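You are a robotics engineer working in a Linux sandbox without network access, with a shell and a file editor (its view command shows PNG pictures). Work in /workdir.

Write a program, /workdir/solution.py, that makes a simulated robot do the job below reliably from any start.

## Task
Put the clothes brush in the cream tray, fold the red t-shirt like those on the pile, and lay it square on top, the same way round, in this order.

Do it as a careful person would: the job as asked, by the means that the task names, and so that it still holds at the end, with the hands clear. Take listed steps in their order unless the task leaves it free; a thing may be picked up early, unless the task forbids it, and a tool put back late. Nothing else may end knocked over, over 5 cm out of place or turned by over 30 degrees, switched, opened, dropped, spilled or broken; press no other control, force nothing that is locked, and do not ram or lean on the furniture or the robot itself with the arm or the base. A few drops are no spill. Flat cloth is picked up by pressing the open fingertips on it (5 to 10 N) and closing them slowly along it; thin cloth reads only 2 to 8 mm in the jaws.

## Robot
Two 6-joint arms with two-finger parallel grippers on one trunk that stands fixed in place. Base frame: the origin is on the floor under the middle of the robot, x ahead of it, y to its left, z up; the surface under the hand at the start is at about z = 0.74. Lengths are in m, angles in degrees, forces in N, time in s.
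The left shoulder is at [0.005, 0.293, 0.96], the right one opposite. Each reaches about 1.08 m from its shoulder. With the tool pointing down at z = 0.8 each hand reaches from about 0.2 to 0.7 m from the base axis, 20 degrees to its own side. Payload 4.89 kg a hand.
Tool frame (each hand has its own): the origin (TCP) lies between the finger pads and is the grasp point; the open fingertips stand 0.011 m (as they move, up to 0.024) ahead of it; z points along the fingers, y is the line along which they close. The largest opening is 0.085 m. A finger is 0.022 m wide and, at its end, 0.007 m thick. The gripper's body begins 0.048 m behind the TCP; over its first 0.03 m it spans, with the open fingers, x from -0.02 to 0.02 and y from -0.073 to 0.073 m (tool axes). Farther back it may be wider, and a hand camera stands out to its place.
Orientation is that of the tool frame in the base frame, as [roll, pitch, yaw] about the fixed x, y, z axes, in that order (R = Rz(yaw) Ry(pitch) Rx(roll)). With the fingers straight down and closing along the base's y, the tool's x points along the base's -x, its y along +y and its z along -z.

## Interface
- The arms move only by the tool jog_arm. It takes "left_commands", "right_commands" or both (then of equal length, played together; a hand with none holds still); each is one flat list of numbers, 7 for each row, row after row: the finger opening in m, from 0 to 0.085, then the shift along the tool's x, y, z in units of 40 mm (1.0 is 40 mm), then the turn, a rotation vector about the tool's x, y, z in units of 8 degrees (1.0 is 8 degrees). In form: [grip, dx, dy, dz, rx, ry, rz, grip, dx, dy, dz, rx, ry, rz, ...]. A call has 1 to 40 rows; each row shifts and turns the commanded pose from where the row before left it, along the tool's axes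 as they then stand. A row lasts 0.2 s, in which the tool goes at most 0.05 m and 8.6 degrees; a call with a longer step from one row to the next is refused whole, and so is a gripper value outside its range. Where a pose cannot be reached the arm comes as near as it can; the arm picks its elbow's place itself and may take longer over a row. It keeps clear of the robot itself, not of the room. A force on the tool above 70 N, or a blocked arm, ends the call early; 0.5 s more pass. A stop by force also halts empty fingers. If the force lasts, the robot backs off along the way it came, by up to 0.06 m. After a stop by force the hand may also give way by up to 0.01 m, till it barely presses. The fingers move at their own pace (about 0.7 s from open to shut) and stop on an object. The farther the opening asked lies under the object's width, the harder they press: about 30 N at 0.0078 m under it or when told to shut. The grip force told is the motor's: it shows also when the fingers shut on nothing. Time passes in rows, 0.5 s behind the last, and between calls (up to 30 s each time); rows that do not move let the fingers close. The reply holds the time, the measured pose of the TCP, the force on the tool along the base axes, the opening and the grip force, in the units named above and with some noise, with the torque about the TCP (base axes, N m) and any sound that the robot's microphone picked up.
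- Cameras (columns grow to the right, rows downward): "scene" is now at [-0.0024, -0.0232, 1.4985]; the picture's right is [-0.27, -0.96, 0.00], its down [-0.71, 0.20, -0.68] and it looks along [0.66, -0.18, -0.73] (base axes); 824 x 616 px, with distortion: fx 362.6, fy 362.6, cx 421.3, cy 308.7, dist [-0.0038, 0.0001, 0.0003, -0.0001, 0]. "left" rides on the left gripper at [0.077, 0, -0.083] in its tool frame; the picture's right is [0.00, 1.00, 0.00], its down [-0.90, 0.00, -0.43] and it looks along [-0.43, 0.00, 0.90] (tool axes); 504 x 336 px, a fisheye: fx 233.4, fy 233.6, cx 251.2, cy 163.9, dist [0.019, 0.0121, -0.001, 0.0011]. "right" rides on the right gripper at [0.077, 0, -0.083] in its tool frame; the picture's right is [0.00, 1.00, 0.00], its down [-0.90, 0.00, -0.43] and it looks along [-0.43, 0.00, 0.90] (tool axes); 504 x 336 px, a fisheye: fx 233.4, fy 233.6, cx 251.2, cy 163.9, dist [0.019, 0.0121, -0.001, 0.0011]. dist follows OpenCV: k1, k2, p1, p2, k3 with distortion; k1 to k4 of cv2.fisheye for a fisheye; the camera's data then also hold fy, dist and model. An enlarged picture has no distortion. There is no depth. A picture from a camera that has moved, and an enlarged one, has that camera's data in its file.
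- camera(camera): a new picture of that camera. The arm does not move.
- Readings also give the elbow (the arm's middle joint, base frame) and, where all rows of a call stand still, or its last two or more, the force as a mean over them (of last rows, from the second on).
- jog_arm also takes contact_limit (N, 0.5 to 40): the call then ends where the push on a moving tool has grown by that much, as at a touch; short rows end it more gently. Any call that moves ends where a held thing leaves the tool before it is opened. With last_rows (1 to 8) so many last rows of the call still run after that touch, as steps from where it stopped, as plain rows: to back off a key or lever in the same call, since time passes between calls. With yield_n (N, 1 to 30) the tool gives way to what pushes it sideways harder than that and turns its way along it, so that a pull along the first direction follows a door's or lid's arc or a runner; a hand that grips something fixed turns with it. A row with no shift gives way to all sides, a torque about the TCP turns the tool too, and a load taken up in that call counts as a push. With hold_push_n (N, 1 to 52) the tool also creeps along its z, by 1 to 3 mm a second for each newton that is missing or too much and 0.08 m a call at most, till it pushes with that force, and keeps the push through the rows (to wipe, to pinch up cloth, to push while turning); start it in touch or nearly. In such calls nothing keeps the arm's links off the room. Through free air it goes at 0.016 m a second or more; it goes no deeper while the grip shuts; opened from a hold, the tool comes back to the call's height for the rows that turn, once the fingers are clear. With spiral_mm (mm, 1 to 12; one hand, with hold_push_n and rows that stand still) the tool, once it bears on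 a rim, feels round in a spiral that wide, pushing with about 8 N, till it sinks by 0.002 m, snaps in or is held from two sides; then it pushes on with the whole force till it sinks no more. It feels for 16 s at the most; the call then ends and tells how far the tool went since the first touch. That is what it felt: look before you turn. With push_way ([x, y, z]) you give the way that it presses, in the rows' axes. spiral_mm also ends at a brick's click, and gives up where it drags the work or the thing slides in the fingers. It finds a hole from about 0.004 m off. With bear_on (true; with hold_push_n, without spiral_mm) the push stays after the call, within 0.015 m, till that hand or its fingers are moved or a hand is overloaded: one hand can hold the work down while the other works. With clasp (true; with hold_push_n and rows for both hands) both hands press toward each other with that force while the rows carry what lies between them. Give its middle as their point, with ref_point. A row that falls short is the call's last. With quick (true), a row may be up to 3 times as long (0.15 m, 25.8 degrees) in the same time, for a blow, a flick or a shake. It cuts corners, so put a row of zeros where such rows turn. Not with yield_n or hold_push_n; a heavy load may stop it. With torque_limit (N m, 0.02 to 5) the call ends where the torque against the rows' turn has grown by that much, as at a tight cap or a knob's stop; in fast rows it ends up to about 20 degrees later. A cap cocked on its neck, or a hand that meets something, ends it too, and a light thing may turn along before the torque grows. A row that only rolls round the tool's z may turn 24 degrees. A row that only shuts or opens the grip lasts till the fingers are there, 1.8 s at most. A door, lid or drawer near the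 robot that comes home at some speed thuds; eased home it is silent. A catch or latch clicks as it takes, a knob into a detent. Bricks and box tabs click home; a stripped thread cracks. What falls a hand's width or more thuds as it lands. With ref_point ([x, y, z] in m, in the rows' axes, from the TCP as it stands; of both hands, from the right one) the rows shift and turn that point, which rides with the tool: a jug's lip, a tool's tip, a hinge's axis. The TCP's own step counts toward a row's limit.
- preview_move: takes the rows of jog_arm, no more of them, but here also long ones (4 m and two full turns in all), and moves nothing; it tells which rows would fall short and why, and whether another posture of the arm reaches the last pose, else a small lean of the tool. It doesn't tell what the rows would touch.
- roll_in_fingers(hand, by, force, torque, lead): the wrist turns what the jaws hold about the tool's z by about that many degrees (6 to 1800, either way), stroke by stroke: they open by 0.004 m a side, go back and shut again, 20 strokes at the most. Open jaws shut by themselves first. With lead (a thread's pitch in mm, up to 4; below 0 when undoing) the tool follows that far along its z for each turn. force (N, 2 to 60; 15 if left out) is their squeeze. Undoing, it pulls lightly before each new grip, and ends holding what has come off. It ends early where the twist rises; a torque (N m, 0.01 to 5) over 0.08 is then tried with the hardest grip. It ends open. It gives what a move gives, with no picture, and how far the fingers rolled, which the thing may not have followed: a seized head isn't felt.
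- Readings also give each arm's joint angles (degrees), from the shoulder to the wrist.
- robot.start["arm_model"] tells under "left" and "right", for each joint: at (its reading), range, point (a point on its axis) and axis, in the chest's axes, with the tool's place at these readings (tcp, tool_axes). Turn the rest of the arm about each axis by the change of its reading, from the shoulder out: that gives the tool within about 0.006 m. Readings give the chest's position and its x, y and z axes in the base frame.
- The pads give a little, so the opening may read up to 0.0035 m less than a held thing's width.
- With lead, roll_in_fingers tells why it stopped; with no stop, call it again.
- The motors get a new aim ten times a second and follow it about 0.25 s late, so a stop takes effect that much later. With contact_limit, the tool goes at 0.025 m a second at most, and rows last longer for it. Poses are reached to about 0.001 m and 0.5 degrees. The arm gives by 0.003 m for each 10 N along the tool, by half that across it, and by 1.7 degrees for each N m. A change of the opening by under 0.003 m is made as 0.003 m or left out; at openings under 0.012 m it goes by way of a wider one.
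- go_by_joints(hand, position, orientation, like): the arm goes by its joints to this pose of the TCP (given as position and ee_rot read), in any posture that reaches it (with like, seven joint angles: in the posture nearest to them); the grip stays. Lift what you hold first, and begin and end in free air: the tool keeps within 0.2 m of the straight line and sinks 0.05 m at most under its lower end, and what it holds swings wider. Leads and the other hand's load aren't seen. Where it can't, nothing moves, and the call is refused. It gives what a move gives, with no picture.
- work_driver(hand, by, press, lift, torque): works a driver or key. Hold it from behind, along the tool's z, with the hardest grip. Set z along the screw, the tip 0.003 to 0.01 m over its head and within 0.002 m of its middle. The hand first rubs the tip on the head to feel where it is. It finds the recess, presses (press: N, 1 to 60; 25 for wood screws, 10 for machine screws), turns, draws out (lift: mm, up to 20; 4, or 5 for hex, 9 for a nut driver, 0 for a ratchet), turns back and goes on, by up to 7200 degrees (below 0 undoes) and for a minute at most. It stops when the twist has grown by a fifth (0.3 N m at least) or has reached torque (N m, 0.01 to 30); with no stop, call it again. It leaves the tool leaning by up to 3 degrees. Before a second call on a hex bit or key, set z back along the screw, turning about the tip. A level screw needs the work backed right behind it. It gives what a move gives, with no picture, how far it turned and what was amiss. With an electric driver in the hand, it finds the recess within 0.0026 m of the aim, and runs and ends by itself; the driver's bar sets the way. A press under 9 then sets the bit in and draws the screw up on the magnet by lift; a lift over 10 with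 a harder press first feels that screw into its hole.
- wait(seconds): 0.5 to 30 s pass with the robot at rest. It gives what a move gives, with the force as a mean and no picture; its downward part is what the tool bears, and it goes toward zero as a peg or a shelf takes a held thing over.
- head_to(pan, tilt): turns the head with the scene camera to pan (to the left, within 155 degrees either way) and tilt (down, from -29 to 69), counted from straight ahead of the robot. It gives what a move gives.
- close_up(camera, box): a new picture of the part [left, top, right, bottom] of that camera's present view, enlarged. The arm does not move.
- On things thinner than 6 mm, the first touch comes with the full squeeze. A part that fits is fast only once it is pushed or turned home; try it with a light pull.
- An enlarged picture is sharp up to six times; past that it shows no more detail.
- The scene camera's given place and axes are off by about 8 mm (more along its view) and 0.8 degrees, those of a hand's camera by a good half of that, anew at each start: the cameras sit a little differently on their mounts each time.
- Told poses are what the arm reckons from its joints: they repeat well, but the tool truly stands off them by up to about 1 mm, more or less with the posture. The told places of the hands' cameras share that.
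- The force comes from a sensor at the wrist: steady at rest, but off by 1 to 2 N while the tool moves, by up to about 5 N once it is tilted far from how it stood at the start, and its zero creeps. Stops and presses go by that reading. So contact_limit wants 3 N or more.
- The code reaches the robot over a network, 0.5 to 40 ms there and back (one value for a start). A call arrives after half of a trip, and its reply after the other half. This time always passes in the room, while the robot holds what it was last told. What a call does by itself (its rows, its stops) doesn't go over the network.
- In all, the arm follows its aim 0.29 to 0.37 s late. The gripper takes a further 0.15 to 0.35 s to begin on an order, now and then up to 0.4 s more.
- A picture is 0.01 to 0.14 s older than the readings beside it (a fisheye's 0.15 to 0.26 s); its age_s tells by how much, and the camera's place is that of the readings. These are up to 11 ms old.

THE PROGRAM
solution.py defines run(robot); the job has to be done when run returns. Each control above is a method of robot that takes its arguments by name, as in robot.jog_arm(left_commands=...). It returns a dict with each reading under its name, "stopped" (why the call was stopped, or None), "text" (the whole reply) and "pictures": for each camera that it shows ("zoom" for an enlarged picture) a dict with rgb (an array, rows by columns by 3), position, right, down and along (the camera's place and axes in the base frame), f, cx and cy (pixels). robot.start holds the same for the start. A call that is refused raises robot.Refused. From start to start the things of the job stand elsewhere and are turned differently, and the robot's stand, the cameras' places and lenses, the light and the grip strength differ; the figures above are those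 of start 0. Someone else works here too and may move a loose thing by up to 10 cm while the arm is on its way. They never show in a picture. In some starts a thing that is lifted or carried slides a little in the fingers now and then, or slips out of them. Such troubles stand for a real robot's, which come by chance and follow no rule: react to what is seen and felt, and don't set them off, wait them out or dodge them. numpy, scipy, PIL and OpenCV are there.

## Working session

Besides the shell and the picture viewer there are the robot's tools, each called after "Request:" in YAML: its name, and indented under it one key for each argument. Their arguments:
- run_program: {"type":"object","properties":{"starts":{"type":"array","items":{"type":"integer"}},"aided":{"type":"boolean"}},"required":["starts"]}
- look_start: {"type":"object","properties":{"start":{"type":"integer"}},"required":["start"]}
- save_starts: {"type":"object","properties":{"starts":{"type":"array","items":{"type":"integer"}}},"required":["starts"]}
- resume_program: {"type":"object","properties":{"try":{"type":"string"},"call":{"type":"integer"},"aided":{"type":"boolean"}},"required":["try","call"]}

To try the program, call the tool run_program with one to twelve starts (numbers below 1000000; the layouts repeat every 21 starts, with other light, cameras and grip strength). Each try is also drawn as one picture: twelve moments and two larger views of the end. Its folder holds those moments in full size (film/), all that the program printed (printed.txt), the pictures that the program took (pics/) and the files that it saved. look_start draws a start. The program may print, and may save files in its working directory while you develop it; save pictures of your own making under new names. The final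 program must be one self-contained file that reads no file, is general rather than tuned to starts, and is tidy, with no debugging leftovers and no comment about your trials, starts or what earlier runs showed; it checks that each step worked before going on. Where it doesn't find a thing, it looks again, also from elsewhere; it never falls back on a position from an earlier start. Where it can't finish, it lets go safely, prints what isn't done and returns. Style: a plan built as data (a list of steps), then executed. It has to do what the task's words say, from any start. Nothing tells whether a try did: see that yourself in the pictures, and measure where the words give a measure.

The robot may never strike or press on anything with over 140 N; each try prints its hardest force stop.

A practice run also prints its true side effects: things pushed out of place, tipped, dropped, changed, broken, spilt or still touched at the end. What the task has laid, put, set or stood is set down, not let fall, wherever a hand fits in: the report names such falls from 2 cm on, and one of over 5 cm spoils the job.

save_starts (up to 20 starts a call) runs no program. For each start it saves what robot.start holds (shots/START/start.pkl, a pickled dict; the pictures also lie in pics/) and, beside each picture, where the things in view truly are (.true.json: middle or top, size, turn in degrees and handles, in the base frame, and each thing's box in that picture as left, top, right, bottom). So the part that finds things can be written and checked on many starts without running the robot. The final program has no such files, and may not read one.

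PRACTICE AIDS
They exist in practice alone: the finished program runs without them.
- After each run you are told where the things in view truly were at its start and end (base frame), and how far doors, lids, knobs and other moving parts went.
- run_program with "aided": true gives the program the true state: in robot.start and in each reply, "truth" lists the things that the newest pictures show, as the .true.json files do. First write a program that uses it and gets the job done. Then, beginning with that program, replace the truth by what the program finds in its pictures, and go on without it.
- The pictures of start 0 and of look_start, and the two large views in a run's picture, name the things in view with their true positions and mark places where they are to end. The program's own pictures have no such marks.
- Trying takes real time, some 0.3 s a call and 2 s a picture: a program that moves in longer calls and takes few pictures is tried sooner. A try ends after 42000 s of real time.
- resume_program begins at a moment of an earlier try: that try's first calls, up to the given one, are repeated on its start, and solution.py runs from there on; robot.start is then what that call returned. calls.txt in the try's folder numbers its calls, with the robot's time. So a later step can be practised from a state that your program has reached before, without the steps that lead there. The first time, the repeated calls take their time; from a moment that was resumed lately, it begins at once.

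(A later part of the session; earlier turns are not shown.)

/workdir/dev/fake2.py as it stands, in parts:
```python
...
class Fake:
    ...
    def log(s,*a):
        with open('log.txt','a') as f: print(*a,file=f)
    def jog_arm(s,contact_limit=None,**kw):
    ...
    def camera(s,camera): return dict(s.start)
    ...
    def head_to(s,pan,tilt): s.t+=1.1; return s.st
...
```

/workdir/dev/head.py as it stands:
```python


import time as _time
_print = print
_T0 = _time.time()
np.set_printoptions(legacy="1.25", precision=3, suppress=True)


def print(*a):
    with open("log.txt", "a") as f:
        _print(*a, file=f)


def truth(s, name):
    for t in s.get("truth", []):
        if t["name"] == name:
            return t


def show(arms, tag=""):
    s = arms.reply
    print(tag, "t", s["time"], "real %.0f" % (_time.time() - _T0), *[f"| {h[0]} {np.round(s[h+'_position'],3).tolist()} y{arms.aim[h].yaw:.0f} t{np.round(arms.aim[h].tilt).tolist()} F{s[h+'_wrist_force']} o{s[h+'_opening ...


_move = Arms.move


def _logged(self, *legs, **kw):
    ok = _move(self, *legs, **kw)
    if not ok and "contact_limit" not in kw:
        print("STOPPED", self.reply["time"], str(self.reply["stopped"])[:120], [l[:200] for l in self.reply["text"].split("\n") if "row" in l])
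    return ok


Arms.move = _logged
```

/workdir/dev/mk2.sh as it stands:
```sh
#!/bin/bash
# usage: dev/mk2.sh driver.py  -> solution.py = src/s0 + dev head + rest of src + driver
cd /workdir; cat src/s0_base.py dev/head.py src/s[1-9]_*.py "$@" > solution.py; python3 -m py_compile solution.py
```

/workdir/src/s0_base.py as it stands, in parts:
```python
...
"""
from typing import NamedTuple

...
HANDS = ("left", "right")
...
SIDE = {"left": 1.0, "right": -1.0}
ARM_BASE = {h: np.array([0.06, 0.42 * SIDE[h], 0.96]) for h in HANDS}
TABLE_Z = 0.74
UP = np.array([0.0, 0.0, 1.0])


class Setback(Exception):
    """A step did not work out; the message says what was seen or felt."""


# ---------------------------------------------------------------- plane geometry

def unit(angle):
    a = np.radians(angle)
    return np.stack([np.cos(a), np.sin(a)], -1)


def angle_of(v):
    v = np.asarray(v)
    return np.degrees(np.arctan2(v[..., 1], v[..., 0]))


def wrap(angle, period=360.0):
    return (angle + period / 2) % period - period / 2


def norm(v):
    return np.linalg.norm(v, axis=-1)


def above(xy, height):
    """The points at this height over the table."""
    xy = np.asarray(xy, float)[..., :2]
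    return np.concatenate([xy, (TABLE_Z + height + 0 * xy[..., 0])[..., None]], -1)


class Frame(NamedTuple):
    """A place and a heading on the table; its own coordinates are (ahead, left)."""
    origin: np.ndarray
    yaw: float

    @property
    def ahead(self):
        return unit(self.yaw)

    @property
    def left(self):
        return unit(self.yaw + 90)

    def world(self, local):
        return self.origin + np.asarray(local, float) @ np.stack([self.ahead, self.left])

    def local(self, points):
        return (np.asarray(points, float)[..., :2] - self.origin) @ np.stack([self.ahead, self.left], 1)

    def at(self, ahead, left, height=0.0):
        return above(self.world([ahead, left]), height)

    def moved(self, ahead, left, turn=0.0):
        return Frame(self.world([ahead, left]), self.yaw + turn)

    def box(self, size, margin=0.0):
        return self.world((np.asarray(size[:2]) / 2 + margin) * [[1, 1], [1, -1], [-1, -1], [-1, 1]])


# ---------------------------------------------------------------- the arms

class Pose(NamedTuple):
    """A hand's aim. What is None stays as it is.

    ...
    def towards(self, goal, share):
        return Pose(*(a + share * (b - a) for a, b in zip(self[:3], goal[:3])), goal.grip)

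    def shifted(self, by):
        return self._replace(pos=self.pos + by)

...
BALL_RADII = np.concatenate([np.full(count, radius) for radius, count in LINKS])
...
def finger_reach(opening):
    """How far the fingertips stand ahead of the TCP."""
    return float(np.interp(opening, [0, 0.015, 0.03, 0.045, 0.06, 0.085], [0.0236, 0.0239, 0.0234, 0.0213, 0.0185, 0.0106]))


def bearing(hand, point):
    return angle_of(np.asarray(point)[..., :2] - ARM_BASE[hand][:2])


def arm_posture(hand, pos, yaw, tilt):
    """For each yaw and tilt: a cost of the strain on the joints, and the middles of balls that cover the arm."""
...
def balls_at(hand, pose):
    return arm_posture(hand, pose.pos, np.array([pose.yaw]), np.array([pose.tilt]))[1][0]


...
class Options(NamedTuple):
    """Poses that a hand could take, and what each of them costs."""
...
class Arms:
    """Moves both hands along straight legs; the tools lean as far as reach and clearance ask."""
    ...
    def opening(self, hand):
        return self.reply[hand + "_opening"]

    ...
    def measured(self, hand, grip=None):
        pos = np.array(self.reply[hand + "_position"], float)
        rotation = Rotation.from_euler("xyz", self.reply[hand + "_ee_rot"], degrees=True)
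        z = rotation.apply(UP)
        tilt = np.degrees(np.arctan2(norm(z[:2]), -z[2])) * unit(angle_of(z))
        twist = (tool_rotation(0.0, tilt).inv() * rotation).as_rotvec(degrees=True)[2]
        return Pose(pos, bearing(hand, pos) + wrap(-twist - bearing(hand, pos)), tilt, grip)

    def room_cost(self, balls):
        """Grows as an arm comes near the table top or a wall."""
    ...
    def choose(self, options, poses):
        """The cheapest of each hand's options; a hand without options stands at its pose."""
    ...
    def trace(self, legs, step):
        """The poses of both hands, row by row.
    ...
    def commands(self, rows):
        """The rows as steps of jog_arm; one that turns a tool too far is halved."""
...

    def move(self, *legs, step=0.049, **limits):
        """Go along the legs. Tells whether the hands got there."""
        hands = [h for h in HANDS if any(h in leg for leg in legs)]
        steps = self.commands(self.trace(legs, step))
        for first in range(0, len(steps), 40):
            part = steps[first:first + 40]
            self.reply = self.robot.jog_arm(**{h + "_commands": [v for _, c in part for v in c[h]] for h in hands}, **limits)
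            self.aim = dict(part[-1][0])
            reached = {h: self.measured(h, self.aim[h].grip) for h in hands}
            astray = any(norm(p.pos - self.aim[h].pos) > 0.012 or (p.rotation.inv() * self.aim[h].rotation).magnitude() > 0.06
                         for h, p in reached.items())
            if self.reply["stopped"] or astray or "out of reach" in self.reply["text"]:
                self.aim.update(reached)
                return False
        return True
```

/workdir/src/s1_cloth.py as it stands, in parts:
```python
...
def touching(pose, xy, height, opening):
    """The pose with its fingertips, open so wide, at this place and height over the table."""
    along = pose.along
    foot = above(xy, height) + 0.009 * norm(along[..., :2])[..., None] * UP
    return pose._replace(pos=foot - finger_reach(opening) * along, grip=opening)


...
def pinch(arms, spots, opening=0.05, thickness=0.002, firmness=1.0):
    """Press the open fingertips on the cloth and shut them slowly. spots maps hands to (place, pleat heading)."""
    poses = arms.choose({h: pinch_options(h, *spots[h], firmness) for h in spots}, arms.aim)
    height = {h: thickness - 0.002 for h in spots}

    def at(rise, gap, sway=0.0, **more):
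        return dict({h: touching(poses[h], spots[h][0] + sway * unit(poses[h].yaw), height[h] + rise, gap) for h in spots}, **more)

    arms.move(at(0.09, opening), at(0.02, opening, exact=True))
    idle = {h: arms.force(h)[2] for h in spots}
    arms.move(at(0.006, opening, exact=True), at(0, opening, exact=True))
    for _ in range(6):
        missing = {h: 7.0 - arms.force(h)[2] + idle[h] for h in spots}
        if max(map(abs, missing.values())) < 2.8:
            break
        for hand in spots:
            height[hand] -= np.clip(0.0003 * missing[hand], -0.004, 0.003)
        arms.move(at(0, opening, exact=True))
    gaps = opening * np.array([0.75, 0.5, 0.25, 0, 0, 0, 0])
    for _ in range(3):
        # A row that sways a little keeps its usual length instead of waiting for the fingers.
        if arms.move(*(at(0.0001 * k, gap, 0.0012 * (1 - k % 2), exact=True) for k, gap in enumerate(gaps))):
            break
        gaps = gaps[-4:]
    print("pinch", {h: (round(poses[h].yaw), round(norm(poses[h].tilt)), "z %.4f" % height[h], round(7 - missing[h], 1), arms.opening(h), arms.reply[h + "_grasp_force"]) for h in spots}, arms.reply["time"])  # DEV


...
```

View /tmp/m.png

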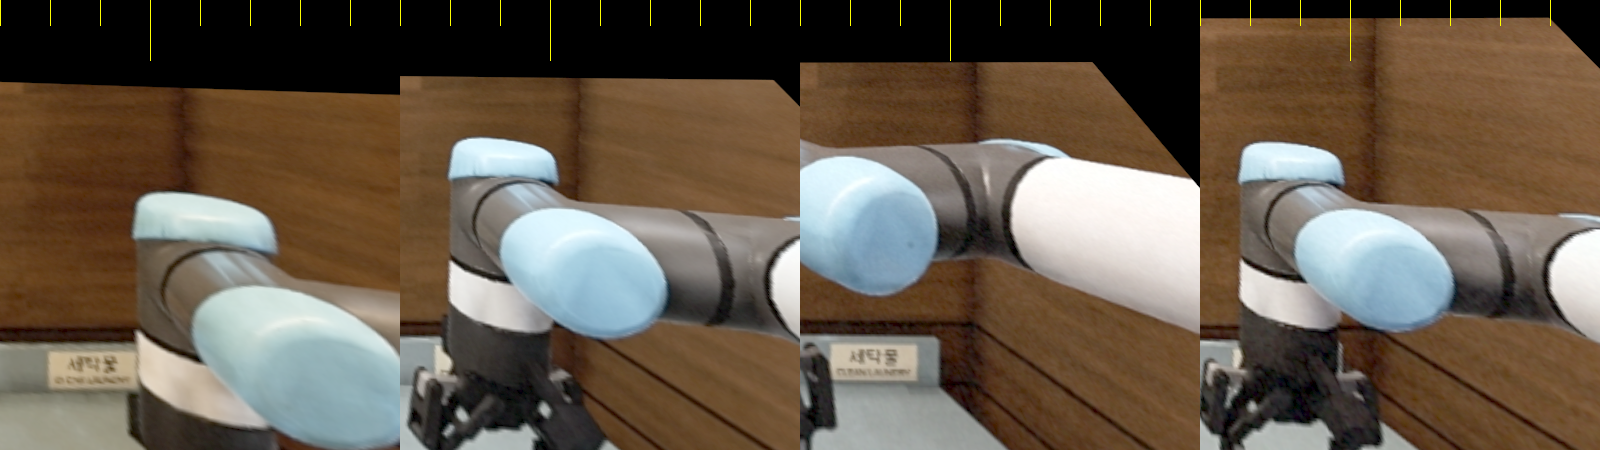

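```bash
cd /workdir && python3 - <<'E'
import re
s=open('src/s0_base.py').read()
old=s[s.index("    def move(self"):]
new='''    def move(self, *legs, step=0.049, pressing=False, **limits):
        """Go along the legs and tell whether the hands got there. A pressing hand is meant to lag behind its aim."""
        hands = [h for h in HANDS if any(h in leg for leg in legs)]
        steps = self.commands(self.trace(legs, step))
        for first in range(0, len(steps), 40):
            part = steps[first:first + 40]
            self.reply = self.robot.jog_arm(**{h + "_commands": [v for _, c in part for v in c[h]] for h in hands}, **limits)
            self.aim = dict(part[-1][0])
            reached = {h: self.measured(h, self.aim[h].grip) for h in hands}
            cut_short = bool(self.reply["stopped"]) or "out of reach" in self.reply["text"] or any(
                norm(p.pos - self.aim[h].pos) > 0.02 or (p.rotation.inv() * self.aim[h].rotation).magnitude() > 0.07
                for h, p in reached.items())
            if cut_short or not pressing:
                self.aim.update(reached)
            if cut_short:
                return False
        return True

    def go(self, *legs, **options):
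        """A move that has to get through."""
        if not self.move(*legs, **options):
            raise Setback(f"a move was cut short ({self.reply['stopped'] or 'out of reach'})")
'''
s=s.replace(old,new)
s=s.replace('''UP = np.array([0.0, 0.0, 1.0])
''','''UP = np.array([0.0, 0.0, 1.0])

# Sizes: length, width, height.
TABLE = (0.8, 1.5)
TRAY = (0.19, 0.10, 0.022)
BRUSH = (0.13, 0.042, 0.03)
PILE = (0.372, 0.286, 0.039)
''')
s=s.replace('''[[1, 1], [1, -1], [-1, -1], [-1, 1]])
''','''[[1, 1], [1, -1], [-1, -1], [-1, 1]])

    def beyond(self, points, size):
        """How far the points lie outside a box of this size; below zero inside it."""
        excess = abs(self.local(points)) - np.asarray(size[:2]) / 2
        return norm(np.maximum(excess, 0)) + np.minimum(excess.max(-1), 0)
''')
open('src/s0_base.py','w').write(s)
s=open('src/s1_cloth.py').read()
s=s.replace("arms.move(at(0.09, opening), at(0.02","arms.go(at(0.09, opening), at(0.02")
s=s.replace("at(0, opening, exact=True))","at(0, opening, exact=True), pressing=True)").replace("for k, gap in enumerate(gaps))):","for k, gap in enumerate(gaps)), pressing=True):")
open('src/s1_cloth.py','w').write(s)
E
cat > src/s2_camera.py <<'E'


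# ---------------------------------------------------------------- pictures

class Picture:
    """A picture with its camera, whose told place is put right by a small turn and shift (mount)."""

    def __init__(self, data, mount=np.zeros(6), arm_balls=()):
        self.data = data
        self.arm_balls = arm_balls
        told = np.stack([data["right"], data["down"], data["along"]], 1)
        self.axes = told @ Rotation.from_rotvec(mount[:3]).as_matrix()
        self.position = np.asarray(data["position"]) + told @ mount[3:]
        self.shape = data["rgb"].shape[:2]

    def pixels(self, points):
        d = self.data
        x, y, z = np.moveaxis((np.asarray(points, float) - self.position) @ self.axes, -1, 0)
        a, b = x / np.maximum(z, 1e-3), y / np.maximum(z, 1e-3)
        if d.get("model") == "fisheye":
            off_axis = np.hypot(x, y) + 1e-12
            angle = np.arctan2(off_axis, z)
            scale = angle * np.polyval([*d["dist"][::-1], 1], angle ** 2) / off_axis
            a, b = x * scale, y * scale
        elif d.get("dist") is not None:
            k1, k2, p1, p2, k3 = d["dist"]
            a, b = np.clip(a, -20, 20), np.clip(b, -20, 20)
            r2 = np.minimum(a * a + b * b, 3)
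            radial = np.polyval([k3, k2, k1, 1], r2)
            a, b = a * radial + 2 * p1 * a * b + p2 * (r2 + 2 * a * a), b * radial + p1 * (r2 + 2 * b * b) + 2 * p2 * a * b
        return np.clip(np.stack([d["cx"] + d["f"] * a, d["cy"] + d.get("fy", d["f"]) * b], -1), -3e4, 3e4)

    def sample(self, image, points):
        """The values of an image of this picture's size at a grid of points."""
        pixels = self.pixels(points).astype(np.float32)
        return cv2.remap(image.astype(np.float32), pixels[..., 0], pixels[..., 1], cv2.INTER_LINEAR)

    def cover(self, solids):
        """The pixels taken up by convex solids, each given by points."""
        mask = np.zeros(self.shape, np.uint8)
        for points in solids:
            if ((points - self.position) @ self.axes[:, 2]).max() > 0.02:
                cv2.fillConvexPoly(mask, cv2.convexHull(self.pixels(points).astype(np.int32)), 1)
        return mask > 0

    @cached_property
    def channels(self):
        """The logarithms of red, green and blue."""
        return np.moveaxis(np.log(cv2.GaussianBlur(self.data["rgb"].astype(np.float32), (0, 0), 0.8) + 4), 2, 0)

    @cached_property
    def hidden(self):
        """The pixels that the arms may take up."""
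        rims = []
        for balls in self.arm_balls:
            for middle, radius in zip(balls, BALL_RADII + 0.012):
                across = np.linalg.svd((middle - self.position)[None])[2][1:]
                rims.append(middle + radius * unit(np.arange(0, 360, 30)) @ across)
        return self.cover(rims)

    @cached_property
    def red(self):
        r, g, b = self.channels
        return (r - g - 1.2 * np.maximum(g - b, 0) > 0.4) & (r > np.log(22))


def block(frame, size, margin=0.0):
    """The corners of a box that stands on the table."""
    corners = frame.box(size, margin)
    return np.vstack([above(corners, 0.0), above(corners, size[2])])


def share_hidden(eye, points, postures, balls=slice(None)):
    """For each posture of an arm, the share of the points that it hides from the eye."""
    lengths = norm(points - eye)
    middles = postures[:, balls] - eye
    along = middles @ ((points - eye) / lengths[:, None]).T
    nearest = np.clip(along, 0, lengths)
    squared = (middles ** 2).sum(2)[..., None] - 2 * nearest * along + nearest ** 2
    return (squared < (BALL_RADII[balls, None] + 0.02) ** 2).any(1).mean(1)


class Eyes:
    """The scene camera on the head, and the cameras on the hands."""

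    def __init__(self, robot, arms):
        self.robot, self.arms = robot, arms
        self.mount = np.zeros(6)
        self.wide = self.look()

    def develop(self, data):
        return Picture(data, self.mount, [balls_at(h, self.arms.aim[h]) for h in HANDS])

    def look(self):
        self.wide = self.develop(self.robot.camera(camera="scene")["pictures"]["scene"])
        return self.wide

    def from_hand(self, hand):
        return Picture(self.robot.camera(camera=hand)["pictures"][hand])

    def turn_to(self, point):
        way = point - self.wide.position * UP
        self.robot.head_to(pan=float(angle_of(way)), tilt=float(min(np.degrees(np.arctan2(-way[2], norm(way[:2]))), 65)))
        return self.look()

    def close_up(self, points):
        """An enlarged picture that holds all the points; the head turns if it has to."""
        size = np.array(self.wide.shape[::-1])
        pixels = self.wide.pixels(points)
        if (pixels < 0).any() or (pixels > size).any():
            pixels = self.turn_to(np.mean(points, 0)).pixels(points)
        box = np.clip([pixels.min(0), pixels.max(0)], 0, size)
        return self.develop(self.robot.close_up(camera="scene", box=[int(v) for v in box.ravel()])["pictures"]["zoom"])

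    def clear_view(self, corners, hands=HANDS):
        """Take these hands out of the way, then give a close-up of the space between the corners."""
        corners = np.asarray(corners)
        points = np.unique((2 * corners[:, None] + corners).reshape(-1, 3) / 3, axis=0)
        turn, radius, height = (a.ravel() for a in np.meshgrid(np.arange(-20.0, 111, 10), np.arange(0.36, 0.85, 0.08), [0.28, 0.4]))
        arms, options = self.arms, {}
        for hand in hands:
            now = arms.aim[hand]
            if now.pos[2] > TABLE_Z + 0.2 and share_hidden(self.wide.position, points, balls_at(hand, now)[None])[0] == 0:
                continue
            yaw, tilt = SIDE[hand] * turn, np.zeros((len(turn), 2))
            pos = above(ARM_BASE[hand][:2] + radius[:, None] * unit(yaw), height)
            cost = 600 * share_hidden(self.wide.position, points, arm_posture(hand, pos, yaw, tilt)[1]) + 20 * norm(pos - now.pos)
            options[hand] = Options(pos, yaw, tilt, cost)
        if options:
            arms.move({h: arms.aim[h].raised_to(0.2) for h in options}, arms.choose(options, arms.aim))
        return self.close_up(corners)


class Patch:
    """A square grid of places on the table."""

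    def __init__(self, middle, half, cell):
        self.corner, self.cell = np.asarray(middle[:2]) - half, cell
        ticks = np.arange(0, 2 * half, cell)
        self.xy = self.corner + np.stack(np.meshgrid(ticks, ticks, indexing="ij"), -1)

    def read(self, values, xy):
        index = np.moveaxis((np.asarray(xy) - self.corner) / self.cell, -1, 0)
        return ndimage.map_coordinates(values, index, order=1, mode="nearest")


def largest_blob(mask):
    labels, count = ndimage.label(mask)
    return labels == 1 + np.argmax(np.bincount(labels.ravel())[1:]) if count else mask > 0


class Silhouette:
    """The largest red shape round a place, seen from above as if it lay at this height."""

    def __init__(self, picture, middle, blind=False, height=0.005, half=0.6, table=None):
        self.patch = Patch(middle, half, 0.0025)
        mask = picture.sample(picture.red & ~np.asarray(blind), above(self.patch.xy, height)) > 0.5
        if table is not None:
            mask &= table.moved(-0.1, 0).beyond(self.patch.xy, (TABLE[0] + 0.2, TABLE[1])) < 0
        self.mask = ndimage.binary_fill_holes(largest_blob(ndimage.binary_opening(mask, np.ones((2, 2)))))
        self.points = self.patch.xy[self.mask]
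        self.area = len(self.points) * self.patch.cell ** 2

    @cached_property
    def depths(self):
        inside, outside = (cv2.distanceTransform(m.astype(np.uint8), cv2.DIST_L2, 5) for m in (self.mask, ~self.mask))
        return ndimage.gaussian_filter((inside - outside).astype(float), 1.0) * self.patch.cell

    def depth(self, xy):
        """How far the places lie inside the outline; below zero outside it."""
        return self.patch.read(self.depths, xy)

    def extent(self, start, way, most=0.7):
        """How far the shape reaches from each start along the way."""
        lengths = np.arange(0, most, 0.001)
        return ((self.depth(np.asarray(start)[..., None, :] + lengths[:, None] * way) > 0) * lengths).max(-1)
E
python3 - <<'E'
s=open('/workdir/src/s0_base.py').read()
s=s.replace("from typing import","from functools import cached_property\nfrom typing import")
s=s.replace('''    @property
    def rotation(self):''','''    def raised_to(self, height):
        return self.shifted(max(TABLE_Z + height - self.pos[2], 0.002) * UP)

    @property
    def rotation(self):''')
open('/workdir/src/s0_base.py','w').write(s)
E
cat > src/s3_find.py <<'E'


# ---------------------------------------------------------------- finding the rigid things

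def find_table(picture):
    """The table's middle and heading, from where its colour begins and ends. The view has to be on the table."""
    sight = picture.axes[:, 2]
    middle = (picture.position + sight * (TABLE_Z - picture.position[2]) / sight[2])[:2]
    patch = Patch(middle, 1.15, 0.005)
    grid = above(patch.xy, 0.0)
    seen = picture.sample(~picture.hidden & ~ndimage.binary_dilation(picture.red, iterations=3), grid) > 0.99
    colours = np.stack([cv2.GaussianBlur(picture.sample(c, grid), (0, 0), 0.8) for c in picture.channels], -1)
    change = colours - np.median(colours[seen & (norm(patch.xy - middle) < 0.3)], axis=0)
    shade = change.mean(2)
    likeness = np.exp(-(norm(change - shade[..., None]) / 0.07) ** 2 - (shade / 0.5) ** 2)
    slope = np.stack(np.gradient(likeness), -1)
    at_edge = ndimage.binary_erosion(seen, iterations=4) & (norm(slope) > 0.02)
    places, slope = patch.xy[at_edge], slope[at_edge]
    ticks = np.arange(-1.6, 1.6, 0.005)

    def rise(way, among=slice(None)):
        votes = np.histogram((places[among] - middle) @ way, ticks, weights=slope[among] @ way)[0]
        return ndimage.gaussian_filter1d(votes, 1.2)

    yaws = np.arange(-70, 70, 0.25)
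    votes = np.array([rise(unit(yaw)) for yaw in yaws]) * (abs(ticks[1:] + 0.4) < 0.32)
    best, front = np.unravel_index(np.argmax(votes), votes.shape)
    table = Frame(middle, yaws[best]).moved(ticks[front] + 0.0025 + TABLE[0] / 2, 0)
    ends = ndimage.gaussian_filter1d(rise(table.left, abs(table.local(places)[:, 0]) < TABLE[0] / 2), 2.0)
    span = round(TABLE[1] / 0.005)
    return table.moved(0, ticks[np.argmax(ends[:-span] - ends[span:])] + TABLE[1] / 2)


def best_box(picture, image, height, size, patch, yaws, table):
    """The box in which the image stands out most from a band round it: the contrast, and the box's frame."""
    plan = picture.sample(image, above(patch.xy, height)) * (table.beyond(patch.xy, TABLE) < 0.0)
    plan = cv2.GaussianBlur(plan, (0, 0), 0.03 * size[0] / patch.cell)
    centre = (len(plan) - 1) / 2
    inner, outer = (tuple(int((s + band) / patch.cell) // 2 * 2 + 1 for s in size[1::-1]) for band in (0, 0.04))
    share = np.prod(inner) / np.prod(outer)
    best = (-np.inf, None)
    for yaw in yaws:
        turned = cv2.warpAffine(plan, cv2.getRotationMatrix2D((centre, centre), -float(yaw), 1), plan.shape)
        contrast = (cv2.blur(turned, inner) - cv2.blur(turned, outer)) / (1 - share)
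        peak = np.unravel_index(np.argmax(contrast), contrast.shape)
        if contrast[peak] > best[0]:
            best = (contrast[peak], Frame(patch.corner + centre * patch.cell, yaw).moved(*(np.array(peak) - centre) * patch.cell))
    return best


def find_box(picture, image, height, size, table, near, least):
    """The frame of a box-shaped thing, sought near a place or on the whole table; None if none stands out enough."""
    patch = Patch(table.origin, 0.9, 0.006) if near is None else Patch(near, 0.16 + 0.7 * size[0], 0.004)
    rough = best_box(picture, image, height, size, patch, table.yaw + np.arange(-90, 90, 6), table)[1]
    patch = Patch(rough.origin, 0.04 + 0.7 * size[0], 0.0015)
    contrast, frame = best_box(picture, image, height, size, patch, rough.yaw + np.arange(-6, 6.1, 0.5), table)
    print("   box", size, "contrast %.2f" % contrast, frame)  # DEV
    return frame if contrast > least else None


def find_tray(picture, table, near=None):
    r, g, b = picture.channels
    cream = r - b + (r + g + b) / 6
    bare = picture.cover([above(table.box(TABLE, -0.03), 0.0)]) & ~picture.hidden & ~picture.red
    if not bare.any():
        return None
    image = np.clip((cream - np.median(cream[bare]) - 0.02) / 0.15, 0, 1) * (r > np.median(r[bare]) - 0.25) * (r - g < 0.6) * ~picture.hidden
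    return find_box(picture, image, 0.012, (TRAY[0] + 0.012, TRAY[1] + 0.01), table, near, 0.35)


def find_pile(picture, table, near=None):
    image = np.where(picture.hidden, 0.4, ndimage.binary_fill_holes(picture.red))
    return find_box(picture, image, 0.024, (PILE[0] + 0.005, PILE[1] + 0.005), table, near, 0.5)


def find_brush(picture, table, top, near=None):
    """The brush by its wooden back, which is taken to lie at the height top."""
    r, g, b = picture.channels
    image = np.clip((g - b - 0.5 * (r - g) - 0.17) / 0.25, 0, 1) * (r > np.log(50)) * ~picture.hidden
    return find_box(picture, image, top - 0.005, (BRUSH[0] + 0.004, BRUSH[1] + 0.004), table, near, 0.35)


def find_fingertip(picture, pose):
    """The end of the nearer of two shut fingers: where it is, and where the picture shows it (None if it doesn't)."""
    x, y, z = pose.rotation.as_matrix().T
    end = pose.pos + finger_reach(0) * z + 0.007 * y * np.sign(y @ (picture.position - pose.pos))
    across, along = np.meshgrid(np.arange(-0.065, 0.065, 0.0005), np.arange(-0.065, 0.065, 0.0005))
    grid = end + across[..., None] * x + along[..., None] * z
    pattern = np.ones((57, 81), np.float32)
    pattern[:33, 18:63] = 0
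    match = cv2.matchTemplate(picture.sample(np.logaddexp(picture.channels.max(0), 3.0), grid), pattern, cv2.TM_CCOEFF_NORMED)
    row, column = np.unravel_index(np.argmax(match), match.shape)
    print("   tip %.2f" % match.max(), end, across[0, column + 40].round(4), along[row + 32, 0].round(4))  # DEV
    return end, picture.pixels(grid[row + 32, column + 40]) if match.max() > 0.8 else None
E
cat > src/s5_job.py <<'E'


# ---------------------------------------------------------------- what the steps share

class Job:
    """The robot, and what it has seen of the table and the things on it."""

    def __init__(self, robot):
        self.arms = Arms(robot)
        self.eyes = Eyes(robot, self.arms)
        self.table = self.tray = self.pile = self.pile_home = None

    def seek(self, name, finder, near=None):
        """Look for a thing near where it was, then over the whole table, then at each part of it."""
        views = [] if near is None else [(Frame(near, self.table.yaw).box((0.55, 0.55)), near)]
        views += [(self.table.moved(-0.1, 0).box((0.6, 1.3)), None)]
        views += [(self.table.moved(0, left).box((0.8, 0.7)), None) for left in (0.4, -0.4, 0.0)]
        for corners, place in views:
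            found = finder(self.eyes.clear_view(above(corners, 0.02)), self.table, place)
            if found is not None:
                return found
        raise Setback(f"the {name} is nowhere to be seen")

    def see_table(self, picture):
        table = self.table = find_table(picture)
        self.arms.walls = [(table.world([TABLE[0] / 2 - 0.01, 0]), -table.ahead), (table.world([0, -TABLE[1] / 2 - 0.03]), table.left)]

    def shirt_in(self, picture, middle, half=0.6):
        return Silhouette(picture, middle, picture.cover([block(self.pile, PILE, 0.018)]), half=half, table=self.table)

    def see_shirt(self):
        """The shirt's silhouette, wherever it lies beside the pile."""
        def finder(picture, table, near):
            shirt = self.shirt_in(picture, table.origin, 0.85)
            return shirt if shirt.area > 0.015 else None

        return self.seek("red t-shirt", finder)

    def room_at(self, xy, shirt):
        """The distance from each place to the nearest thing or edge of the table."""
        return np.min([-shirt.depth(xy), self.pile.beyond(xy, PILE), self.tray.beyond(xy, TRAY), -self.table.beyond(xy, TABLE)], 0)

    def places(self, cell):
        ahead, left = np.meshgrid(*(np.arange(-size / 2, size / 2, cell) for size in TABLE))
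        return self.table.world(np.stack([ahead.ravel(), left.ravel()], 1))


# ---------------------------------------------------------------- looking round

def showing_options(job, hand, shirt, distance):
    """Poses that show a fingertip to the scene camera against the bare table, about so far from the robot."""
    eye, xy = job.eyes.wide.position, job.places(0.04)
    backdrop = xy + 0.08 * (xy - eye[:2])
    xy = xy[(job.room_at(xy, shirt) > 0.09) & (job.room_at(backdrop, shirt) > 0.09)]
    sight = angle_of(xy - eye[:2])
    steepness = np.degrees(np.arctan2(eye[2] - TABLE_Z, norm(xy - eye[:2])))
    pos, yaw, tilt = above(xy, 0.08), sight - SIDE[hand] * 90, -np.clip(steepness - 35, 0, 30)[:, None] * unit(sight)
    postures = arm_posture(hand, pos, yaw, tilt)[1]
    hidden = [share_hidden(eye, p[None] - 0.02 * UP, balls[None], slice(-14))[0] for p, balls in zip(pos, postures)]
    return Options(pos, yaw, tilt, 150 * abs(norm(xy) - distance) + abs(sight - SIDE[hand] * 25) + 300 * np.array(hidden))


def calibrate(job, shirt):
    """Find how the scene camera sits on its mount, by looking at the fingertips in several places."""
    arms, eyes, sightings = job.arms, job.eyes, []
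    for distance in (0.5, 0.95, 0.7, 0.85):
        poses = arms.choose({h: showing_options(job, h, shirt, distance) for h in HANDS}, {h: Pose(grip=0.0) for h in HANDS})
        high = {h: pose.raised_to(0.24) for h, pose in poses.items()}
        arms.move(high, poses)
        for hand in HANDS:
            pose = arms.measured(hand)
            picture = eyes.close_up(pose.pos + 0.09 * np.vstack([np.eye(3), -np.eye(3)]) - 0.03 * UP)
            end, pixel = find_fingertip(picture, pose)
            if pixel is not None:
                sightings.append((picture.data, end, pixel))
        arms.move(high)
        if len(sightings) >= 4:
            break

    def misfit(mount):
        seen = [(Picture(data, mount).pixels(end) - pixel) / data["f"] / 0.0015 for data, end, pixel in sightings]
        return np.concatenate([*seen, mount / [0.012, 0.012, 0.012, 0.008, 0.008, 0.012]])

    eyes.mount = least_squares(misfit, np.zeros(6), loss="soft_l1", f_scale=2.0).x
    print("mount", eyes.mount.round(4).tolist(), misfit(eyes.mount).round(1))  # DEV


def look_round(job):
    eyes = job.eyes
    job.see_table(eyes.wide)
    eyes.turn_to(job.table.at(-0.05, 0.05, 0.1))
    job.tray = job.seek("tray", find_tray)
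    job.pile = job.seek("pile", find_pile)
    calibrate(job, job.see_shirt())
    job.tray = job.seek("tray", find_tray, job.tray.origin)
    job.pile = job.seek("pile", find_pile, job.pile.origin)
    job.see_table(eyes.look())


# ---------------------------------------------------------------- the brush

def brush_in(job, picture, near):
    """The brush's frame and the height of its top: on the pile, else in the tray or on the table."""
    for top in (PILE[2] + BRUSH[2], BRUSH[2]):
        brush = find_brush(picture, job.table, top, near)
        if brush is not None and (top == BRUSH[2] or job.pile.beyond(brush.origin, PILE) < 0):
            return brush, top + 0.004 * (job.tray.beyond(brush.origin, TRAY) < 0)
    return None


def carrying_poses(arms, hand, source, target):
    """The cheapest way to hold the brush at both (frame, top): its cost, and the two poses."""
    flip, turn, lean = (a.ravel() for a in np.meshgrid([-180.0, 0, 180], [-180.0, 0, 180], np.arange(-40.0, 41, 5)))
    first = source[0].yaw + flip
    second = first + wrap(target[0].yaw - first, 180) + turn
    cost, poses = 0.5 * abs(lean) + 0.2 * abs(second - first) + 0.05 * abs(first - bearing(hand, source[0].origin)), []
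    for (frame, top), yaw in ((source, first), (target, second)):
        poses.append(Pose(above(frame.origin, top - 0.002), yaw, lean[:, None] * unit(yaw)))
        cost = cost + arm_posture(hand, poses[-1].pos + 0.04 * UP, *poses[-1][1:3])[0] + arms.room_cost(arm_posture(hand, *poses[-1][:3])[1])
    k = np.argmin(cost)
    return cost[k], [Pose(p.pos, p.yaw[k], p.tilt[k]) for p in poses]


def carry_brush(job, hand, source, target, shirt):
    """Take the brush from one (frame, top) to the other. Gives up, with an empty hand, if it loses it."""
    arms, eyes = job.arms, job.eyes
    brush, top = source
    on_shirt = shirt.depth(brush.origin[None])[0] > -0.03 and job.pile.beyond(brush.origin, PILE) > 0
    take = carrying_poses(arms, hand, source, target)[1][0]
    arms.go({hand: take.raised_to(0.24)._replace(grip=0.08)}, {hand: take.raised_to(0.24 if on_shirt else top + 0.09)})
    picture = eyes.from_hand(hand)
    seen = find_brush(picture, job.table, top, brush.origin)
    if seen is None:
        return
    if on_shirt:
        eyes_at = np.array([eyes.wide.position, picture.position])
        rays = above([brush.origin, seen.origin], top) - eyes_at
        point = eyes_at[1] + rays[1] * np.linalg.lstsq(rays.T * [1, -1], eyes_at[1] - eyes_at[0], rcond=None)[0][1]
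        seen, top = Frame(point[:2], seen.yaw), float(np.clip(point[2] - TABLE_Z, top, 0.18))
    take, put = carrying_poses(arms, hand, (seen, top), target)[1]
    arms.go({hand: take.shifted(0.04 * UP)}, {hand: take, "exact": True, "step": 0.02}, {hand: Pose(grip=0.02), "exact": True})

    def holding():
        return 0.025 < arms.opening(hand) < 0.06

    def travel(goal):
        start = arms.aim[hand]
        way = [start.towards(goal, share) for share in np.linspace(0, 1, 2 + int(norm(goal.pos - start.pos) / 0.045))]
        xy = np.array([pose.pos[:2] for pose in way])
        heights = np.max([np.interp(-shirt.depth(xy), [0.07, 0.2], [0.22, 0.075]), np.interp(job.pile.beyond(xy, PILE), [0.07, 0.12], [0.1, 0.075])], 0)
        return arms.move(*({hand: pose._replace(pos=above(p, z))} for pose, p, z in zip(way, xy, heights))) and holding()

    if holding() and travel(put):
        if target[0] is job.tray:
            job.tray = find_tray(eyes.close_up(block(job.tray, TRAY, 0.14)), job.table, job.tray.origin) or job.tray
            if norm(job.tray.origin - put.pos[:2]) > 0.012:
                turn = wrap(job.tray.yaw - put.yaw, 180)
                put = Pose(above(job.tray.origin, target[1] - 0.002), put.yaw + turn, norm(put.tilt) * unit(angle_of(put.tilt) + turn))
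                travel(put)
        arms.move({hand: put.shifted(0.016 * UP), "exact": True}, step=0.025)
        arms.move({hand: put.shifted(-0.008 * UP), "exact": True}, step=0.004, contact_limit=3)
    print("brush", hand, arms.opening(hand), arms.aim[hand], arms.reply["stopped"])  # DEV
    arms.move({hand: Pose(grip=0.056), "exact": True}, {hand: arms.aim[hand].shifted(0.05 * UP), "exact": True})


def stow_brush(job):
    """Bring the brush to the tray; by way of the table if neither hand reaches both."""
    near = job.pile.origin
    for _ in range(9):
        brush, top = job.seek("brush", lambda picture, table, place: brush_in(job, picture, place), near)
        job.tray = job.seek("tray", find_tray, job.tray.origin)
        if job.tray.beyond(brush.box(BRUSH), TRAY).max() < -0.002:
            return
        shirt = job.see_shirt()
        source, target = (brush, top), (job.tray, BRUSH[2] + 0.004)
        costs = {h: carrying_poses(job.arms, h, source, target)[0] for h in HANDS}
        if min(costs.values()) > 80:
            xy = job.places(0.02)
            reach = np.max([norm(xy - ARM_BASE[h][:2]) for h in HANDS], 0)
            spot = xy[np.argmin(np.maximum(reach, 0.8) + 0.05 * norm(xy - job.tray.origin) + 5 * np.maximum(0.1 - job.room_at(xy, shirt), 0))]
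            target = (Frame(spot, angle_of(spot * [1, 0.5])), BRUSH[2])
            costs = {h: carrying_poses(job.arms, h, source, target)[0] for h in HANDS}
        carry_brush(job, min(costs, key=costs.get), source, target, shirt)
        near = target[0].origin
    raise Setback("the brush does not come to lie in the tray")


# ---------------------------------------------------------------- the pile

def slide_pile(job, offset):
    """Push the pile sideways till it stands so far to the left of where it belongs."""
    arms = job.arms
    for _ in range(4):
        pile = job.pile = job.seek("pile", find_pile, job.pile.origin)
        job.pile_home = job.pile_home or pile
        way = pile.local(job.pile_home.world([0, offset]))[1]
        if abs(way) < 0.012:
            return
        push = np.sign(way) * pile.left
        start, end = (pile.origin + push * (d - PILE[1] / 2 - 0.014) for d in (-0.03, abs(way)))
        yaw, lean = (a.ravel() for a in np.meshgrid(pile.yaw + np.array([-90.0, 90]), np.arange(0.0, 41, 5)))
        tilt = lean[:, None] * push
        poses, cost = [touching(Pose(None, yaw, tilt), xy, 0.006, 0.075) for xy in (start, end)], {}
        for hand in HANDS:
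            postures = [arm_posture(hand, *pose[:3]) for pose in poses]
            cost[hand] = abs(lean - 10) + 0.05 * abs(yaw - arms.aim[hand].yaw) + sum(s + arms.room_cost(b) for s, b in postures)
        hand = min(cost, key=lambda h: cost[h].min())
        k = np.argmin(cost[hand])
        start, end = (Pose(pose.pos[k], yaw[k], tilt[k], pose.grip) for pose in poses)
        clear = end.shifted(np.append(-0.025 * push, 0.004))
        print("push", hand, "%.3f" % way, yaw[k], lean[k], "cost %.0f" % cost[hand][k])  # DEV
        arms.move({hand: start.raised_to(0.2)}, {hand: start.shifted(0.04 * UP)}, {hand: start, "exact": True, "step": 0.02},
                  {hand: end, "exact": True, "step": 0.02}, {hand: clear, "exact": True}, {hand: clear.raised_to(0.2)})
        job.pile = pile.moved(0, way)
    raise Setback("the pile does not slide to its place")
E
cat > dev/e15.py <<'E'


def compare(job, robot):
    T = {}
    for t in robot.start.get("truth", []) + robot.camera(camera="scene").get("truth", []):
        if t["name"] != "folded red t-shirt" or t["centre"][2] > 0.76:
            T[t["name"]] = t
    for f, n in ((job.tray, "cream tray"), (job.pile, "folded red t-shirt")):
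        if n in T:
            print("ERR", n, Frame(np.array(T[n]["centre"][:2]), T[n]["yaw"] + 90).local(f.origin), "%.1f" % wrap(f.yaw - T[n]["yaw"] - 90, 180), T[n]["centre"], T[n]["yaw"])
    if "clothes brush" in T:
        print("ERR brush in tray", job.tray.local(T["clothes brush"]["centre"]), T["clothes brush"]["centre"][2], "%.1f" % wrap(job.tray.yaw - T["clothes brush"]["yaw"] - 90, 180))


def run(robot):
    job = Job(robot)
    look_round(job)
    t = job.table
    print("table", t.yaw, "d %.3f v0 %.3f" % (t.origin @ t.ahead - 0.4, t.origin @ t.left + 0.75))
    show(job.arms, "looked")
    stow_brush(job)
    show(job.arms, "stowed")
    compare(job, robot)
    slide_pile(job, -0.08)
    compare(job, robot)
    slide_pile(job, 0.0)
    compare(job, robot)
    show(job.arms, "slid")
E
dev/mk2.sh dev/e15.py; python3 dev/fake2.py 8 2>&1 | cut -c1-220 | head -60
```

```text
--- start 8
   box (0.202, 0.11) contrast 0.73 Frame(origin=array([0.551, 0.378]), yaw=4.5)
   box (0.377, 0.291) contrast 0.77 Frame(origin=array([ 0.696, -0.458]), yaw=2.0)
   tip 0.57 [0.497 0.213 0.8  ] -0.025 0.0235
   tip 0.69 [ 0.528 -0.176  0.8  ] -0.041 -0.019
   tip 0.62 [0.849 0.403 0.797] 0.0405 0.0105
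   tip 0.59 [ 0.855 -0.193  0.797] 0.0375 0.0295
   tip 0.73 [0.659 0.227 0.798] 0.0215 -0.0345
   tip 0.71 [ 0.609 -0.17   0.799] -0.0105 -0.0325
   tip 0.53 [0.771 0.356 0.797] -0.0385 -0.049
   tip 0.55 [ 0.814 -0.196  0.797] 0.0235 -0.0005
mount [0.0, 0.0, 0.0, 0.0, 0.0, 0.0] [0. 0. 0. 0. 0. 0.]
   box (0.202, 0.11) contrast 0.76 Frame(origin=array([0.55 , 0.378]), yaw=4.0)
   box (0.377, 0.291) contrast 0.77 Frame(origin=array([ 0.695, -0.458]), yaw=2.0)
table 4.5 d 0.406 v0 0.558
looked t 24.5 real 1 | l [0.473, 0.27, 1.14] y-20 t[-0.0, -0.0] F[0, 0, 0] o0.005 g0.1 | r [0.549, -0.242, 1.14] y20 t[-0.0, 0.0] F[0, 0, 0] o0.005 g0.1
   box (0.134, 0.046) contrast 0.80 Frame(origin=array([ 0.658, -0.385]), yaw=13.5)
   box (0.202, 0.11) contrast 0.72 Frame(origin=array([0.551, 0.378]), yaw=4.5)
   box (0.134, 0.046) contrast 0.81 Frame(origin=array([ 0.656, -0.372]), yaw=14.5)
brush right 0.02 Pose(pos=array([ 0.656, -0.372,  0.807]), yaw=14.50000000000001, tilt=array([33.885,  8.763]), grip=array(0.02)) None
   box (0.134, 0.046) contrast 0.21 Frame(origin=array([0.869, 0.619]), yaw=4.5)
   box (0.134, 0.046) contrast 0.00 Frame(origin=array([0.463, 0.402]), yaw=19.0)
   box (0.134, 0.046) contrast 0.80 Frame(origin=array([ 0.658, -0.386]), yaw=13.5)
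   box (0.202, 0.11) contrast 0.72 Frame(origin=array([0.551, 0.377]), yaw=4.5)
   box (0.134, 0.046) contrast 0.81 Frame(origin=array([ 0.655, -0.372]), yaw=14.5)
brush right 0.02 Pose(pos=array([ 0.655, -0.372,  0.807]), yaw=14.499999999999964, tilt=array([33.885,  8.763]), grip=array(0.02)) None
   box (0.134, 0.046) contrast 0.20 Frame(origin=array([0.766, 0.613]), yaw=-1.5)
   box (0.134, 0.046) contrast 0.00 Frame(origin=array([0.462, 0.406]), yaw=3.5)
   box (0.134, 0.046) contrast 0.80 Frame(origin=array([ 0.658, -0.386]), yaw=13.5)
   box (0.202, 0.11) contrast 0.72 Frame(origin=array([0.551, 0.378]), yaw=4.5)
   box (0.134, 0.046) contrast 0.81 Frame(origin=array([ 0.655, -0.372]), yaw=14.5)
brush right 0.02 Pose(pos=array([ 0.655, -0.372,  0.807]), yaw=14.499999999999964, tilt=array([33.885,  8.763]), grip=array(0.02)) None
   box (0.134, 0.046) contrast 0.20 Frame(origin=array([0.767, 0.612]), yaw=-2.5)
   box (0.134, 0.046) contrast 0.00 Frame(origin=array([0.464, 0.403]), yaw=19.0)
   box (0.134, 0.046) contrast 0.80 Frame(origin=array([ 0.658, -0.386]), yaw=13.5)
   box (0.202, 0.11) contrast 0.72 Frame(origin=array([0.551, 0.378]), yaw=4.5)
   box (0.134, 0.046) contrast 0.81 Frame(origin=array([ 0.655, -0.372]), yaw=14.5)
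brush right 0.02 Pose(pos=array([ 0.655, -0.372,  0.807]), yaw=14.499999999999964, tilt=array([33.885,  8.763]), grip=array(0.02)) None
   box (0.134, 0.046) contrast 0.20 Frame(origin=array([0.767, 0.612]), yaw=-3.0)
   box (0.134, 0.046) contrast 0.00 Frame(origin=array([0.461, 0.402]), yaw=19.0)
   box (0.134, 0.046) contrast 0.80 Frame(origin=array([ 0.658, -0.386]), yaw=13.5)
   box (0.202, 0.11) contrast 0.72 Frame(origin=array([0.551, 0.378]), yaw=4.0)
   box (0.134, 0.046) contrast 0.81 Frame(origin=array([ 0.655, -0.372]), yaw=14.5)
brush right 0.02 Pose(pos=array([ 0.655, -0.372,  0.807]), yaw=14.499999999999964, tilt=array([33.885,  8.763]), grip=array(0.02)) None
   box (0.134, 0.046) contrast 0.21 Frame(origin=array([0.87 , 0.619]), yaw=4.5)
   box (0.134, 0.046) contrast 0.00 Frame(origin=array([0.462, 0.401]), yaw=20.0)
   box (0.134, 0.046) contrast 0.80 Frame(origin=array([ 0.658, -0.386]), yaw=13.5)
   box (0.202, 0.11) contrast 0.72 Frame(origin=array([0.551, 0.379]), yaw=4.0)
   box (0.134, 0.046) contrast 0.81 Frame(origin=array([ 0.655, -0.372]), yaw=14.5)
brush right 0.02 Pose(pos=array([ 0.655, -0.372,  0.807]), yaw=14.499999999999964, tilt=array([33.885,  8.763]), grip=array(0.02)) None
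   box (0.134, 0.046) contrast 0.21 Frame(origin=array([0.87 , 0.619]), yaw=4.5)
   box (0.134, 0.046) contrast 0.00 Frame(origin=array([0.462, 0.401]), yaw=19.0)
   box (0.134, 0.046) contrast 0.80 Frame(origin=array([ 0.658, -0.386]), yaw=13.5)
   box (0.202, 0.11) contrast 0.72 Frame(origin=array([0.551, 0.378]), yaw=4.5)
   box (0.134, 0.046) contrast 0.81 Frame(origin=array([ 0.655, -0.372]), yaw=14.5)
brush right 0.02 Pose(pos=array([ 0.655, -0.372,  0.807]), yaw=14.499999999999964, tilt=array([33.885,  8.763]), grip=array(0.02)) None
   box (0.134, 0.046) contrast 0.20 Frame(origin=array([0.866, 0.618]), yaw=4.5)
   box (0.134, 0.046) contrast 0.00 Frame(origin=array([0.461, 0.402]), yaw=19.0)
   box (0.134, 0.046) contrast 0.80 Frame(origin=array([ 0.658, -0.386]), yaw=13.5)
   box (0.202, 0.11) contrast 0.72 Frame(origin=array([0.551, 0.378]), yaw=4.5)
```

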